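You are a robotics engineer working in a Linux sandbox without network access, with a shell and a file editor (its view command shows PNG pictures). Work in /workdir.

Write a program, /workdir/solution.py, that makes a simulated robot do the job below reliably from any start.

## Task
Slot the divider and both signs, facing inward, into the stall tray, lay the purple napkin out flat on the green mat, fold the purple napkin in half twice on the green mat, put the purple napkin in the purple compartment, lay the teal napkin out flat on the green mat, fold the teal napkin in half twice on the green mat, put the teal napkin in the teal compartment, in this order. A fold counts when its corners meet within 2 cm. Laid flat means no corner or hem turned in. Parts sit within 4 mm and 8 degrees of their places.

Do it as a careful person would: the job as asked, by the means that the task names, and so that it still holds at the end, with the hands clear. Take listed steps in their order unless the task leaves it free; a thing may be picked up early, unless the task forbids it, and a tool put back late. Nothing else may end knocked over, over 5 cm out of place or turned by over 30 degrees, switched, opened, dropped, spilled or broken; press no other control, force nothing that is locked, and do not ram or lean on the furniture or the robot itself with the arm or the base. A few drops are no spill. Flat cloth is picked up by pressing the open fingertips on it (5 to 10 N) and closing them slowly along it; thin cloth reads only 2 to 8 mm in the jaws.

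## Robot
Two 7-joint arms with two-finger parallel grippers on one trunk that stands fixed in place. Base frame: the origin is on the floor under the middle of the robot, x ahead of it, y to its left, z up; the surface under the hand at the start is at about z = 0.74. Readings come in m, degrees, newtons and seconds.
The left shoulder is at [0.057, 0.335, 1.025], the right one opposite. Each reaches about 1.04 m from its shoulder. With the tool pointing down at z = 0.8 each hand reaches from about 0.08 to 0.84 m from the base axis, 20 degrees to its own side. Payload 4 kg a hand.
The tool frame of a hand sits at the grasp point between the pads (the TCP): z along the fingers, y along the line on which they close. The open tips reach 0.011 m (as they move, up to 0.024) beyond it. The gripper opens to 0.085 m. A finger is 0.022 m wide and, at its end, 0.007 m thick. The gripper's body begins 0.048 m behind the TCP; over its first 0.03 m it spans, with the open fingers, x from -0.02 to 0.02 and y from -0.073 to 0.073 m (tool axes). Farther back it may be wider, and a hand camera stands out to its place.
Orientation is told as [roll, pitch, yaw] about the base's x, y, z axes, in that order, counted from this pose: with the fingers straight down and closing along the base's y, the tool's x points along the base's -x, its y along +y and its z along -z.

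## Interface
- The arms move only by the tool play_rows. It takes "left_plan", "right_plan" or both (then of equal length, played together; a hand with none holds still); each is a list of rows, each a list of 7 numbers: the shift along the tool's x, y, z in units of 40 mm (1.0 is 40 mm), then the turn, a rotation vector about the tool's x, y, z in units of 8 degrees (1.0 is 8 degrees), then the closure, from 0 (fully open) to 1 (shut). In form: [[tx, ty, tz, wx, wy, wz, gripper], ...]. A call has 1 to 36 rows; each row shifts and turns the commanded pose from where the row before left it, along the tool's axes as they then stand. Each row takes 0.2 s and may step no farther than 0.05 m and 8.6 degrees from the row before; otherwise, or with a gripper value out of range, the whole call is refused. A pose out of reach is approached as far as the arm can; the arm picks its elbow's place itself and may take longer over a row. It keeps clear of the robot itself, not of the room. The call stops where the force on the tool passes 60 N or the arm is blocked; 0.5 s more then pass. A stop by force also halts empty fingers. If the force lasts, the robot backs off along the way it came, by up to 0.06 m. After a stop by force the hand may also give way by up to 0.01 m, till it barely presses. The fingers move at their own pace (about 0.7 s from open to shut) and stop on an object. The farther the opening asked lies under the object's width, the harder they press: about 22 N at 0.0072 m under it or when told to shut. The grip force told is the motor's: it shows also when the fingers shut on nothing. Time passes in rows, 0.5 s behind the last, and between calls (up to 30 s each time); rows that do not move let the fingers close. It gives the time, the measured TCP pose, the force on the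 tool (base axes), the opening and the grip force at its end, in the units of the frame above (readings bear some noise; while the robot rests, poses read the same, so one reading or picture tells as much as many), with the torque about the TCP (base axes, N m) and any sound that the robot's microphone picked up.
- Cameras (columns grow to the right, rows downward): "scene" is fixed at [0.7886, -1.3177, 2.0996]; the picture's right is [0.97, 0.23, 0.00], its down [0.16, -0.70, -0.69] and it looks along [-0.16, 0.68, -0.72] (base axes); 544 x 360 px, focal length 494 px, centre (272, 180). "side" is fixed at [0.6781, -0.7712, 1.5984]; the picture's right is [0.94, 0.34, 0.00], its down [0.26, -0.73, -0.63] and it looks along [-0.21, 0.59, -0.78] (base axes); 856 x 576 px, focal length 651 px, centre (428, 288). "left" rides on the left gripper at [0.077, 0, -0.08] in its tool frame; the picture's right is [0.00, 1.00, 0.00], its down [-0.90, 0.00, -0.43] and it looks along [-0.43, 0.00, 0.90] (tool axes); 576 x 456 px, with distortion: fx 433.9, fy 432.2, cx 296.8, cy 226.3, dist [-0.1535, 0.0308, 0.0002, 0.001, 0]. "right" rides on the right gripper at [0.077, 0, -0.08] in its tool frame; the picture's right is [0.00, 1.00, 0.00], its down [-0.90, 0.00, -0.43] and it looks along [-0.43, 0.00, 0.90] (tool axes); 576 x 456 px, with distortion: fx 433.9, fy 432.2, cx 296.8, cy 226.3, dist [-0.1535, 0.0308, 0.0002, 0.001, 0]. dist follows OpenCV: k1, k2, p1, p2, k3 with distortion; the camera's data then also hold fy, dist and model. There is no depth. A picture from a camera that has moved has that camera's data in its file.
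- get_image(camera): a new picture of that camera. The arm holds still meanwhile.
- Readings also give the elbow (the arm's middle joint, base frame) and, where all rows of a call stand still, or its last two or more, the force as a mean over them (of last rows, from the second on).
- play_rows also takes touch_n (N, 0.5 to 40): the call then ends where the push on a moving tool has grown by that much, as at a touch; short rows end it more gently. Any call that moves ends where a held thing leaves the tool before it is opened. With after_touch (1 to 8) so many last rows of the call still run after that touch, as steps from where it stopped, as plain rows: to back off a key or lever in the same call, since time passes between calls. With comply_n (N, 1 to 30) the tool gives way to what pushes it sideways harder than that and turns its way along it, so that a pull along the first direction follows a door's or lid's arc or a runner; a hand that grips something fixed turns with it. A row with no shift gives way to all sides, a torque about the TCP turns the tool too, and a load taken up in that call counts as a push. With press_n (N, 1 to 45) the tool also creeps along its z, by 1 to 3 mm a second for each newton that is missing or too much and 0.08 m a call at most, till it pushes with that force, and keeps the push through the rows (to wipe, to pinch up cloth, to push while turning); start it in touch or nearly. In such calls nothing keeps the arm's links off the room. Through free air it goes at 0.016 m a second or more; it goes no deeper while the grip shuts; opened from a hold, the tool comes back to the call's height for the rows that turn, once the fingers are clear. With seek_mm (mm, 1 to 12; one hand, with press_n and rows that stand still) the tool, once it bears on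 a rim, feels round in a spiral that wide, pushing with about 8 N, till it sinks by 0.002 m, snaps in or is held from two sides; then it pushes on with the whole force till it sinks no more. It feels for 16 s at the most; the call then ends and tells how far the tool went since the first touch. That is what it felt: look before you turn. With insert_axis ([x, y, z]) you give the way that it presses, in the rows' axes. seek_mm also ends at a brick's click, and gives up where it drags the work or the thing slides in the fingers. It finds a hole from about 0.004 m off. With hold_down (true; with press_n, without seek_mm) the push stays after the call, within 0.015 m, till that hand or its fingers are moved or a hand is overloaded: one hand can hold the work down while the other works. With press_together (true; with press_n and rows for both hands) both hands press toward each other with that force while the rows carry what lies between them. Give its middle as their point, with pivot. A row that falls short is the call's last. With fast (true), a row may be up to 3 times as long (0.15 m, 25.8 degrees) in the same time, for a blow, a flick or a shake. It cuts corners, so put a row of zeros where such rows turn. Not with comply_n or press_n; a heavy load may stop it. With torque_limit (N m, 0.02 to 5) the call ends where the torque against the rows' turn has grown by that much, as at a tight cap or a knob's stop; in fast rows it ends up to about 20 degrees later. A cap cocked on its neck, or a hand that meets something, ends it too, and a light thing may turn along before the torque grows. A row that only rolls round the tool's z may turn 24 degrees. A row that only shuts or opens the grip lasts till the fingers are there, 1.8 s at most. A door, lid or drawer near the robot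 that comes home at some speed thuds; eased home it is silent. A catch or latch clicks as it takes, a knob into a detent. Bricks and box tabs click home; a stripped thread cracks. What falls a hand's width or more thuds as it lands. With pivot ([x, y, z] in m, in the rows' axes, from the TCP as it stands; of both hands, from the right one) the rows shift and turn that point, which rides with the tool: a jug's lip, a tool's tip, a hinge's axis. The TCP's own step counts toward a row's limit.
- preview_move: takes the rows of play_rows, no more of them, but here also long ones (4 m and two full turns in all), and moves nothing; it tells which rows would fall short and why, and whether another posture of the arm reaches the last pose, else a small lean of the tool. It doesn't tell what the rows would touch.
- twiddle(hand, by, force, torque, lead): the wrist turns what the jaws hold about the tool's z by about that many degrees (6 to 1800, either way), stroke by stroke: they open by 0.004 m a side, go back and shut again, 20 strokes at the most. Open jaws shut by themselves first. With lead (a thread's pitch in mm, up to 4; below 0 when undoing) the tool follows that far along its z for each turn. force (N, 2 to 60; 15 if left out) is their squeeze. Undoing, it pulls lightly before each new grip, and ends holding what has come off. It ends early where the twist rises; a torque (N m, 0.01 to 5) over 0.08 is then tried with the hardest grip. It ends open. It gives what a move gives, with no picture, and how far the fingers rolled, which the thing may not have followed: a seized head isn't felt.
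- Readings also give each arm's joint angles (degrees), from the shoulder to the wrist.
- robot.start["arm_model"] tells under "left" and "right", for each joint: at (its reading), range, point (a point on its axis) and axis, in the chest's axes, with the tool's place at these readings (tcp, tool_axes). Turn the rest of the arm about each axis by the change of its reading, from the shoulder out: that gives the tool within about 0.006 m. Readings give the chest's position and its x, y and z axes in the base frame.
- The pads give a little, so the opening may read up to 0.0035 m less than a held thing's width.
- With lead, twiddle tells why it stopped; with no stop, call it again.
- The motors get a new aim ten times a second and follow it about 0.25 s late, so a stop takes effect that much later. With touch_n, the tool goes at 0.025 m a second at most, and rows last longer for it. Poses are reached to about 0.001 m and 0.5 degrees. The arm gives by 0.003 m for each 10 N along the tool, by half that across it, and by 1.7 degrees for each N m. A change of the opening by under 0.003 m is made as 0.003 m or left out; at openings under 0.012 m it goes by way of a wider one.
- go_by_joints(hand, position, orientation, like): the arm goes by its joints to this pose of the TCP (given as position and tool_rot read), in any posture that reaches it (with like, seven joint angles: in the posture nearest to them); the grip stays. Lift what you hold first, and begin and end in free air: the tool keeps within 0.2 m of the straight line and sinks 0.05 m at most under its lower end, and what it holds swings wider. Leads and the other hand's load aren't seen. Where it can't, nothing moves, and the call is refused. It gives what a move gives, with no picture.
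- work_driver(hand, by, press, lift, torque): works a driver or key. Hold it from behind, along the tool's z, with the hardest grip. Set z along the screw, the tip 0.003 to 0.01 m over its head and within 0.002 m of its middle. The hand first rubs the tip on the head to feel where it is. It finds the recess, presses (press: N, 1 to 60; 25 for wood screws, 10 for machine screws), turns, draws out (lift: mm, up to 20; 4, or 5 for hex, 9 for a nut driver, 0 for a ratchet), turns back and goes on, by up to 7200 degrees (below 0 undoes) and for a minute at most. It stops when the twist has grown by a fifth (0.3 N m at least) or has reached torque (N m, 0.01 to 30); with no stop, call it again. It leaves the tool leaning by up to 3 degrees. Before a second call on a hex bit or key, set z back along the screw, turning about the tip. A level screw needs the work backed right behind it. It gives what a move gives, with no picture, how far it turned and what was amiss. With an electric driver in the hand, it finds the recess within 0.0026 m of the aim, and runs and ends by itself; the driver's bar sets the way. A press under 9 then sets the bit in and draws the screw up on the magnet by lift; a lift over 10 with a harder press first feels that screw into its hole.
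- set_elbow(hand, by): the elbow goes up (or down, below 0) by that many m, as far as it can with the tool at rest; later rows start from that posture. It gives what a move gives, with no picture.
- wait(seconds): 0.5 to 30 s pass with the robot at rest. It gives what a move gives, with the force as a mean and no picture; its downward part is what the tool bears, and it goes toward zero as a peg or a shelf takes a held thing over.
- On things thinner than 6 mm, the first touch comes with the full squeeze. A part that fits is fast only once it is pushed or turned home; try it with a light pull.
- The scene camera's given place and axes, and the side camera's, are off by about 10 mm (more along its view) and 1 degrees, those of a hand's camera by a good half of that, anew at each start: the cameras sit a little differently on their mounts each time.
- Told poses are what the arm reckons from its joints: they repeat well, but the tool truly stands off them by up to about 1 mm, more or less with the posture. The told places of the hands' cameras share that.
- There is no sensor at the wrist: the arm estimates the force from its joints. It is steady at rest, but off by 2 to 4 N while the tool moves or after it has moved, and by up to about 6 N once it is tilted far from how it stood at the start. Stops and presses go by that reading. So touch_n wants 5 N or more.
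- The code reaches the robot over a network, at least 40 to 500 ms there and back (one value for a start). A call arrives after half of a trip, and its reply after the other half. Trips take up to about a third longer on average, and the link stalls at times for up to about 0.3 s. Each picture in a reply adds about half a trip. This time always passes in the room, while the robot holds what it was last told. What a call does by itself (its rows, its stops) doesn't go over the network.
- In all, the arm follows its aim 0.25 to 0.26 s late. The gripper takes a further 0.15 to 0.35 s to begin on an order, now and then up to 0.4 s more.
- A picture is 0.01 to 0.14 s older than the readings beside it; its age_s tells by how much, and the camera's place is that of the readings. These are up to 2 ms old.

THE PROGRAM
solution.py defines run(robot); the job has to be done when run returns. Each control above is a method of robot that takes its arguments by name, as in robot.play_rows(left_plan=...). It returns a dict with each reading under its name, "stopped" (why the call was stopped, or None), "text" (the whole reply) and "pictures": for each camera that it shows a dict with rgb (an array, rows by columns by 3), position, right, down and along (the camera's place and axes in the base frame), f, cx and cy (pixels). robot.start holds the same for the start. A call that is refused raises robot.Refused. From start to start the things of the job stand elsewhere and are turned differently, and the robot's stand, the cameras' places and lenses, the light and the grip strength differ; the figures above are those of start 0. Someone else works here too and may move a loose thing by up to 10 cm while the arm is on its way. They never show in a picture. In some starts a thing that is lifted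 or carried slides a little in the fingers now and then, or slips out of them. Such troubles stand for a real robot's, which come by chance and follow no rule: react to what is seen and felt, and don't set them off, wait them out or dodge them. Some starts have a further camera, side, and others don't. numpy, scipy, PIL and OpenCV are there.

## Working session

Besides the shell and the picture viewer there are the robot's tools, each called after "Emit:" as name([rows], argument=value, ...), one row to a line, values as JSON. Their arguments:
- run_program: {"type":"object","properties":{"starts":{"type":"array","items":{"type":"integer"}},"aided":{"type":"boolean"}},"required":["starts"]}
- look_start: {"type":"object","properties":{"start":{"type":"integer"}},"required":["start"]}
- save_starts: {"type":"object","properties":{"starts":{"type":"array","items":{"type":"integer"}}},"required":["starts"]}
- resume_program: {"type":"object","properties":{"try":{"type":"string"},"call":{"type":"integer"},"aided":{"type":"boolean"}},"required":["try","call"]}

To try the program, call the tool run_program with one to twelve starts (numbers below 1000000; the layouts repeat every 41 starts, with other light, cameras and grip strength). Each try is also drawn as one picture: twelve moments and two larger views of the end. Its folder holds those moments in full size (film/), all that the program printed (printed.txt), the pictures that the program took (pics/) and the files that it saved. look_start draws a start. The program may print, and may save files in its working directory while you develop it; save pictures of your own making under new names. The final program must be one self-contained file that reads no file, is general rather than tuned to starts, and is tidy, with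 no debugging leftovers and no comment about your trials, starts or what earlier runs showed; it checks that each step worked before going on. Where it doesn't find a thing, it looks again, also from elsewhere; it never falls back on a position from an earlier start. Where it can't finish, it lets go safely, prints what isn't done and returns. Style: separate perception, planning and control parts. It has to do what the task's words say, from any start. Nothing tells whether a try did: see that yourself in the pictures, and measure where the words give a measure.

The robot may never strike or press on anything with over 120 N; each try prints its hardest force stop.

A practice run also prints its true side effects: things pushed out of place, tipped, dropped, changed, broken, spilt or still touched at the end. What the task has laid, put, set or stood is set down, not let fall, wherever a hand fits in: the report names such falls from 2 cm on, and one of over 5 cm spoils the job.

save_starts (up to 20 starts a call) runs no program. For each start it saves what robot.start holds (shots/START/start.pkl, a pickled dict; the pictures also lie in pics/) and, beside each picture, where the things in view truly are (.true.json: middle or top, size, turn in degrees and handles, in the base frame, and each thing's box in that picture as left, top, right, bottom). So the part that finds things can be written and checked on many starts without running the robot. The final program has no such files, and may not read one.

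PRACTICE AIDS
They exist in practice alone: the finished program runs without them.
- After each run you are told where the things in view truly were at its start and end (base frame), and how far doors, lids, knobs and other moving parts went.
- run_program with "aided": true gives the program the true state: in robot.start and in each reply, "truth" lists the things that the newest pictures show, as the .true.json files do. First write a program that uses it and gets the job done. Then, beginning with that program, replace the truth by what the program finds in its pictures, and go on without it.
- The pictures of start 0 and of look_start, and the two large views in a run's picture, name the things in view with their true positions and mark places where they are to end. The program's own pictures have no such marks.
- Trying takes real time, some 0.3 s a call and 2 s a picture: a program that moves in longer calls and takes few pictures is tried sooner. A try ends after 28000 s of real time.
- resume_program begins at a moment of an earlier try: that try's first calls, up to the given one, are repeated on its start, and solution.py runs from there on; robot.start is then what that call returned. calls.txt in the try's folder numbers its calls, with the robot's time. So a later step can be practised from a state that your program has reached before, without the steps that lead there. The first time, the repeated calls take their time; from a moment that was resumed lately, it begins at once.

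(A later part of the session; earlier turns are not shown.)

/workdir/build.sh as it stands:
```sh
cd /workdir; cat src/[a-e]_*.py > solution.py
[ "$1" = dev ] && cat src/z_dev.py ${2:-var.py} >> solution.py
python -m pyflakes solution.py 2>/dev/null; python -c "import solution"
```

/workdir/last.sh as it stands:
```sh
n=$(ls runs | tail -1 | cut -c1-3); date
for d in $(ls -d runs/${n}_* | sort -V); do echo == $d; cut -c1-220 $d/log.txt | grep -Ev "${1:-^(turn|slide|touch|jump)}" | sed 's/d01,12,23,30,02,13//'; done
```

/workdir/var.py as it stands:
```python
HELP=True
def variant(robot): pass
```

View /workdir/v/a.png

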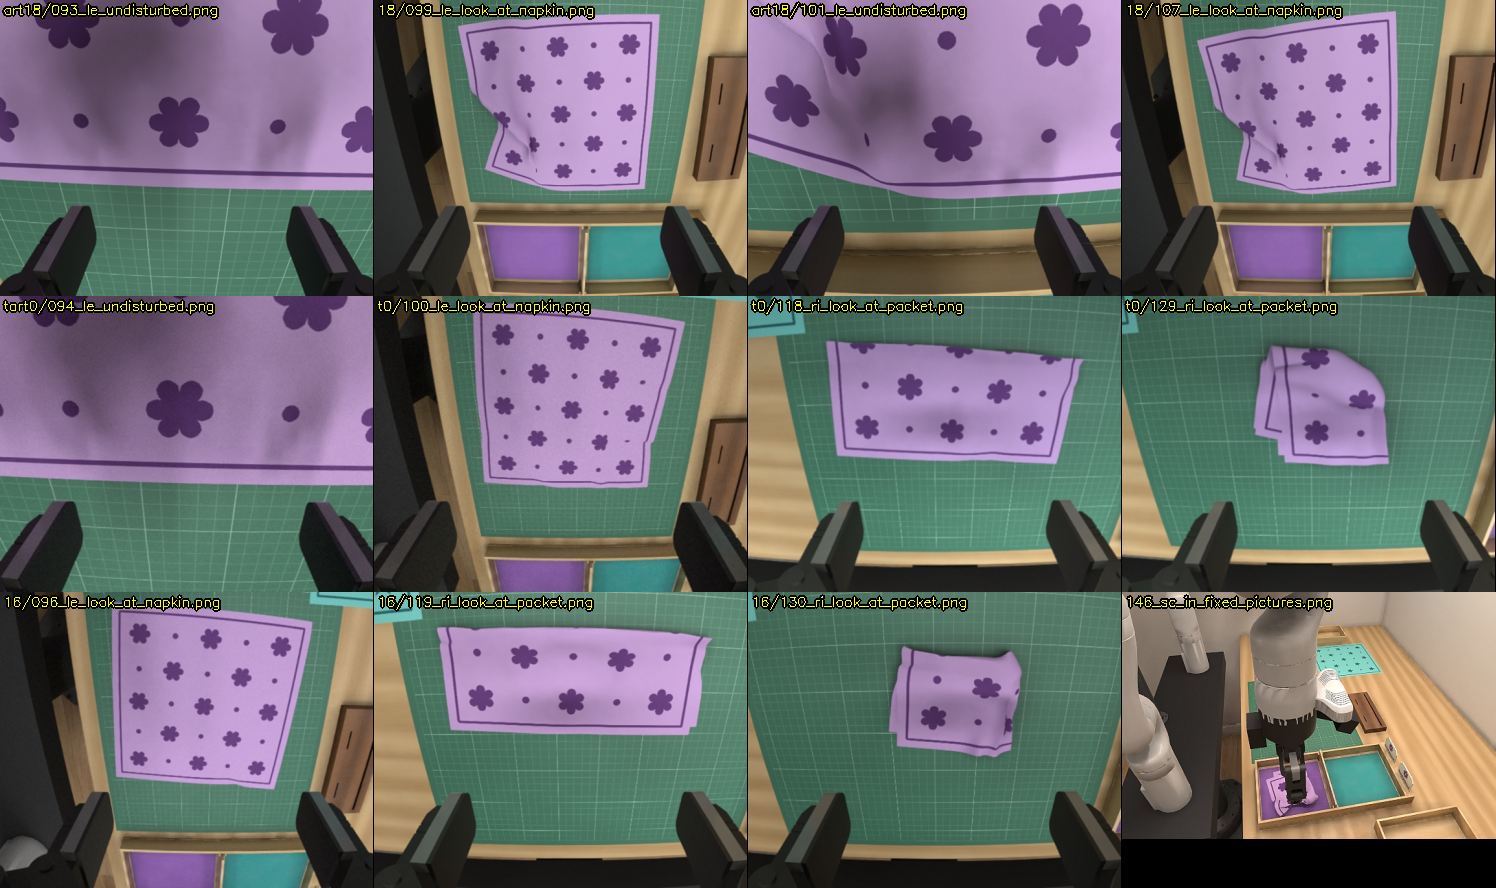

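```bash
cd /workdir; python -c "import mujoco" 2>&1 | tail -1; for d in runs/021_*; do echo $d; grep -h "^#\|pinch\|FOLD\|FINAL" $d/log.txt | awk '/^#/{printf "\n%s | ",$0;next}{printf "%s | ",$0}' | sed 's/top /t/g; s/MAX//g; s/pinch//g' | cut -c1-330 | grep .; done
```

```text
runs/021_start0
# purple F 1 V 1 TR 0 |  0.027 14 [0.002, 0.002] | FOLD1 (0,140,1) (0,-140,1) (0,-140,0) (1,140,0) t10 0.5  [1 2] | 2 32 [0.0044] | FOLD2 (-1,0,1) (0,-8,0) (1,4,1) (0,2,1) t23 0.25  13 | FINAL (-3,-2,7) (1,-5,5) (-3,4,6) (5,3,6) t29 0.23  10 | 
# teal F 2 V 0 TR 2 |  0.027 0 [0.0, 0.0] |  0.056 18 [0.002, 0.0017] | FOLD1 (8,138,1) (8,-138,1) (-12,-140,0) (-4,139,0) t13 0.46  [13 21] | 2 31 [0.0024] | FOLD2 (2,0,9) (9,-4,0) (-9,-2,12) (-3,6,8) t23 0.2  22 | FINAL (-2,-6,10) (-2,-7,7) (-6,1,10) (10,12,9) t36 0.16  23 | 
runs/021_start2
# purple F 2 V 0 TR 2 |  0.027 11 [0.0, 0.0008] |  0.056 30 [0.002, 0.002] | FOLD1 (-3,138,1) (0,-141,0) (-3,-138,0) (7,141,0) t11 0.48  [ 4 11] | 2 29 [0.002] | FOLD2 (-7,0,1) (4,1,0) (-2,-4,1) (5,4,1) t17 0.24  13 | FINAL (-10,-9,6) (-3,-6,5) (-2,3,6) (15,11,8) t35 0.19  33 | 
# teal F 0 V 1 TR 0 |  0.03 15 [0.002, 0.002] | FOLD1 (-1,139,4) (-1,-140,1) (0,-139,0) (2,139,4) t9 0.52  [1 4] | 2 34 [0.0023] | FOLD2 (-4,0,5) (1,-4,0) (1,1,1) (1,3,5) t22 0.26  8 | FINAL (-5,-1,10) (3,-1,5) (-1,-1,5) (2,3,11) t28 0.23  10 | 
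runs/021_start34
# purple F 0 V 0 TR 0 |  0.03 13 [0.0, 0.002] |  0.056 23 [0.002, 0.002] | FOLD1 (-2,138,0) (-2,-139,1) (-2,-139,0) (7,139,0) t18 0.45  [ 1 10] | 2 29 [0.002] | FOLD2 (-7,0,1) (1,-2,0) (-1,-1,1) (7,4,1) t22 0.24  15 | FINAL (-8,-3,6) (2,-3,5) (-2,0,6) (8,6,6) t28 0.21  19 | 
# teal F 1 V 1 TR 2 |  0.027 13 [0.0, 0.002] |  0.056 29 [0.002, 0.002] | FOLD1 (-2,139,0) (-4,-140,1) (0,-138,0) (8,138,0) t9 0.48  [ 4 11] | 2 28 [0.002] | FOLD2 (-6,0,1) (-2,-2,0) (-1,-3,1) (9,4,1) t17 0.24  15 | FINAL (-1,0,6) (-8,-10,5) (-2,1,6) (12,8,6) t31 0.19  28 | 
runs/021_start35
# purple F 0 V 0 TR 1 |  0.03 14 [0.0008, 0.0015] |  0.056 27 [0.0015, 0.0024] | FOLD1 (2,138,1) (3,-139,1) (-5,-139,0) (0,139,0) t11 0.46  [3 9] | 2 28 [0.002] | FOLD2 (0,1,2) (4,-5,0) (-5,-1,1) (1,6,1) t15 0.24  12 | FINAL (-8,-9,6) (17,9,5) (-3,3,5) (-6,-3,6) t33 0.18  32 | 
# teal F 1 V 1 TR 3 |  0.027 15 [0.0015, 0.002] | FOLD1 (0,140,1) (3,-140,1) (1,-140,0) (-4,140,0) t12 0.5  [2 5] | 2 34 [0.0015] | 2 45 [0.002] | FOLD2 (-16,-7,1) (5,-5,0) (20,12,0) (-10,1,0) t19 0.24  42 | FINAL (-23,-10,5) (18,-4,6) (16,10,5) (-11,4,5) t29 0.22  44 | 
runs/021_start36
# purple F 0 V 1 TR 2 |  0.03 15 [0.0015, 0.0015] | FOLD1 (0,140,1) (0,-139,0) (1,-140,0) (0,139,0) t9 0.5  [1 2] | 2 33 [0.0023] | FOLD2 (-2,1,2) (0,-6,0) (0,2,1) (3,3,2) t23 0.25  10 | FINAL (11,-2,13) (-10,-11,13) (-1,6,15) (-1,6,16) t51 0.21  23 | 
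# teal F 1 V 0 TR 0 |  0.027 14 [0.0015, 0.0015] | FOLD1 (0,138,0) (-1,-138,1) (-2,-139,0) (3,139,0) t8 0.51  [1 4] | 2 33 [0.0019] | FOLD2 (-4,0,1) (2,-4,0) (-2,0,1) (3,3,1) t21 0.25  8 | FINAL (-5,0,6) (3,-3,5) (-2,-2,6) (3,5,5) t26 0.23  10 | 
runs/021_start37
# purple F 0 V 1 TR 3 |  0.03 17 [0.0016, 0.0019] | FOLD1 (0,140,1) (1,-139,1) (0,-140,0) (-2,139,0) t11 0.52  [2 3] | 2 31 [0.0016] | 2 39 [0.0019] | FOLD2 (-9,-10,4) (-7,-6,5) (2,8,8) (14,7,8) t30 0.24  29 | FINAL (-15,-16,9) (0,0,12) (2,8,14) (12,7,13) t33 0.2  37 | 
# teal F 1 V 0 TR 1 |  0.027 14 [0.0016, 0.0024] | FOLD1 (1,140,1) (-2,-140,1) (-1,-140,0) (1,140,0) t10 0.51  [1 1] | 2 28 [0.0019] | FOLD2 (0,1,1) (-1,-5,0) (0,3,0) (1,1,1) t21 0.25  8 | FINAL (-4,-4,7) (4,8,5) (0,1,6) (0,-5,6) t30 0.19  15 | 
runs/021_start38
# purple F 1 V 0 TR 1 |  0.027 14 [0.002, 0.002] | FOLD1 (0,139,1) (0,-140,1) (-2,-139,0) (1,140,0) t10 0.51  [2 3] | 2 29 [0.002] | FOLD2 (-6,2,2) (3,-7,0) (1,-3,1) (1,8,1) t29 0.24  15 | FINAL (-5,0,6) (1,-4,5) (-3,-5,5) (7,10,5) t42 0.18  19 | 
# teal F 2 V 1 TR 3 |  0.027 0 [0.0, 0.0] |  0.056 1 [0.0, 0.0] |  0.085 21 [0.0015, 0.002] | FOLD1 (1,140,1) (-3,-136,1) (-3,-139,0) (4,135,0) t15 0.28  [3 5] | 
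runs/021_start39
# purple F 1 V 0 TR 2 |  0.027 14 [0.0015, 0.0015] | FOLD1 (0,139,0) (0,-140,1) (0,-139,0) (1,140,0) t8 0.52  [1 2] | 2 35 [0.0021] | FOLD2 (-3,-1,3) (-2,-4,0) (2,2,1) (4,2,2) t33 0.24  10 | FINAL (-14,-21,7) (-3,-12,5) (11,17,12) (7,16,13) t40 0.19  46 | 
# teal F 2 V 1 TR 0 |  0.027 0 [0.0, 0.0] |  0.056 16 [0.0027, 0.0015] | FOLD1 (6,137,1) (4,-141,1) (-14,-137,0) (3,141,0) t13 0.42  [ 5 19] | 2 24 [0.0036] | FOLD2 (-4,-2,1) (8,-4,0) (-13,-6,0) (8,12,0) t20 0.21  29 | FINAL (-4,-2,6) (-3,-9,5) (-16,-3,5) (22,15,8) t27 0.2  43 | 
runs/021_start40
# purple F 1 V 1 TR 3 |  0.027 14 [0.0019, 0.0016] | FOLD1 (0,140,1) (0,-140,1) (0,-140,0) (1,140,0) t8 0.51  [1 1] | 2 33 [0.0035] | FOLD2 (-4,0,1) (1,-3,0) (3,1,1) (-1,2,1) t20 0.25  8 | FINAL (-7,-4,7) (6,2,5) (1,0,6) (0,1,6) t29 0.21  15 | 
# teal F 2 V 0 TR 1 |  0.027 0 [0.0, 0.0013] |  0.056 14 [0.0016, 0.0016] | FOLD1 (-8,138,0) (2,-140,1) (6,-139,0) (0,140,0) t8 0.43  [4 9] | 2 28 [0.0019] | FOLD2 (-8,-1,0) (-1,-3,0) (0,-3,1) (9,7,1) t18 0.22  19 | FINAL (-23,-24,5) (0,5,5) (4,6,6) (21,12,6) t33 0.18  58 | 
runs/021_start5
# purple F 2 V 0 TR 3 |  0.027 14 [0.0012, 0.0016] |  0.056 27 [0.002, 0.002] | FOLD1 (2,141,1) (2,-138,1) (-1,-141,0) (-2,138,0) t12 0.48  [5 5] | 2 27 [0.002] | FOLD2 (3,0,1) (2,-5,0) (-6,3,1) (1,0,1) t24 0.23  12 | FINAL (1,-2,7) (5,0,5) (-6,4,6) (0,-1,6) t37 0.19  13 | 
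# teal F 0 V 1 TR 1 |  0.03 15 [0.0016, 0.0016] | FOLD1 (0,139,1) (3,-140,1) (-2,-139,0) (0,140,0) t7 0.52  [1 6] | 2 31 [0.0024] | FOLD2 (-2,-2,2) (3,-2,0) (-1,0,1) (1,3,1) t22 0.25  7 | FINAL (-29,-31,20) (13,9,5) (11,16,6) (4,5,7) t39 0.2  64 | 
runs/021_start6
# purple F 2 V 1 TR 0 |  0.027 8 [0.0016, 0.0] |  0.056 21 [0.0016, 0.0021] | FOLD1 (-4,140,1) (3,-140,1) (2,-140,0) (-1,140,0) t14 0.42  [1 3] | 2 28 [0.0021] | FOLD2 (0,4,1) (-1,-9,0) (-3,1,0) (4,4,1) t19 0.21  13 | FINAL (-3,-2,7) (-1,-6,5) (-3,4,6) (7,4,6) t28 0.2  14 | 
# teal F 0 V 0 TR 2 |  0.03 13 [0.0032, 0.0016] | FOLD1 (-1,144,1) (-7,-136,0) (9,-144,0) (-1,136,0) t13 0.51  [ 8 17] | 2 35 [0.0021] | FOLD2 (-1,4,2) (-2,-5,0) (2,2,1) (1,-1,1) t22 0.24  10 | FINAL (-2,-8,7) (-11,-17,5) (6,14,5) (8,10,6) t43 0.2  36 | 
runs/021_start7
# purple F 2 V 1 TR 1 |  0.027 14 [0.0017, 0.0017] | FOLD1 (-3,139,1) (3,-140,0) (2,-139,0) (-1,140,0) t12 0.49  [1 2] | 2 31 [0.0019] | FOLD2 (0,2,2) (-2,-6,0) (-3,-1,1) (5,7,1) t19 0.25  16 | FINAL (-36,-29,5) (2,3,5) (12,13,15) (21,13,21) t46 0.2  73 | 
# teal F 0 V 0 TR 3 |  0.03 14 [0.0019, 0.0017] | FOLD1 (2,139,1) (3,-140,1) (-3,-140,0) (-2,140,0) t10 0.52  [4 6] | 2 30 [0.0019] | FOLD2 (1,2,1) (3,-3,0) (-4,-3,1) (0,4,1) t17 0.24  8 | FINAL (4,3,6) (2,-1,5) (-11,-8,5) (5,7,6) t33 0.21  22 | 
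```

```bash
cd /workdir && ls && wc -l src/*.py var.py build.sh last.sh
```

```text
build.sh
cal1.py
cal2.py
cal3.py
colstat.py
dv.py
ex1.py
ex10.py
ex11.py
ex12.py
ex13.py
ex14.py
ex15.py
ex16.py
ex17.py
ex18.py
ex2.py
ex3.py
ex4.py
ex5.py
ex6.py
ex7.py
ex8.py
ex9.py
last.sh
lib0.py
meas1.py
mont.py
pics
r2.py
reach.py
runs
shots
show.sh
solution.py
src
start0
summ.py
t_blk.py
t_cal.py
t_draw.py
t_face.py
t_fit.py
t_obj.py
v
var.py
vis0.py
  106 src/a_head.py
  478 src/b_see.py
  202 src/c_plan.py
  149 src/d_control.py
  366 src/e_job.py
   92 src/z_dev.py
    2 var.py
    3 build.sh
    2 last.sh
 1400 total
```

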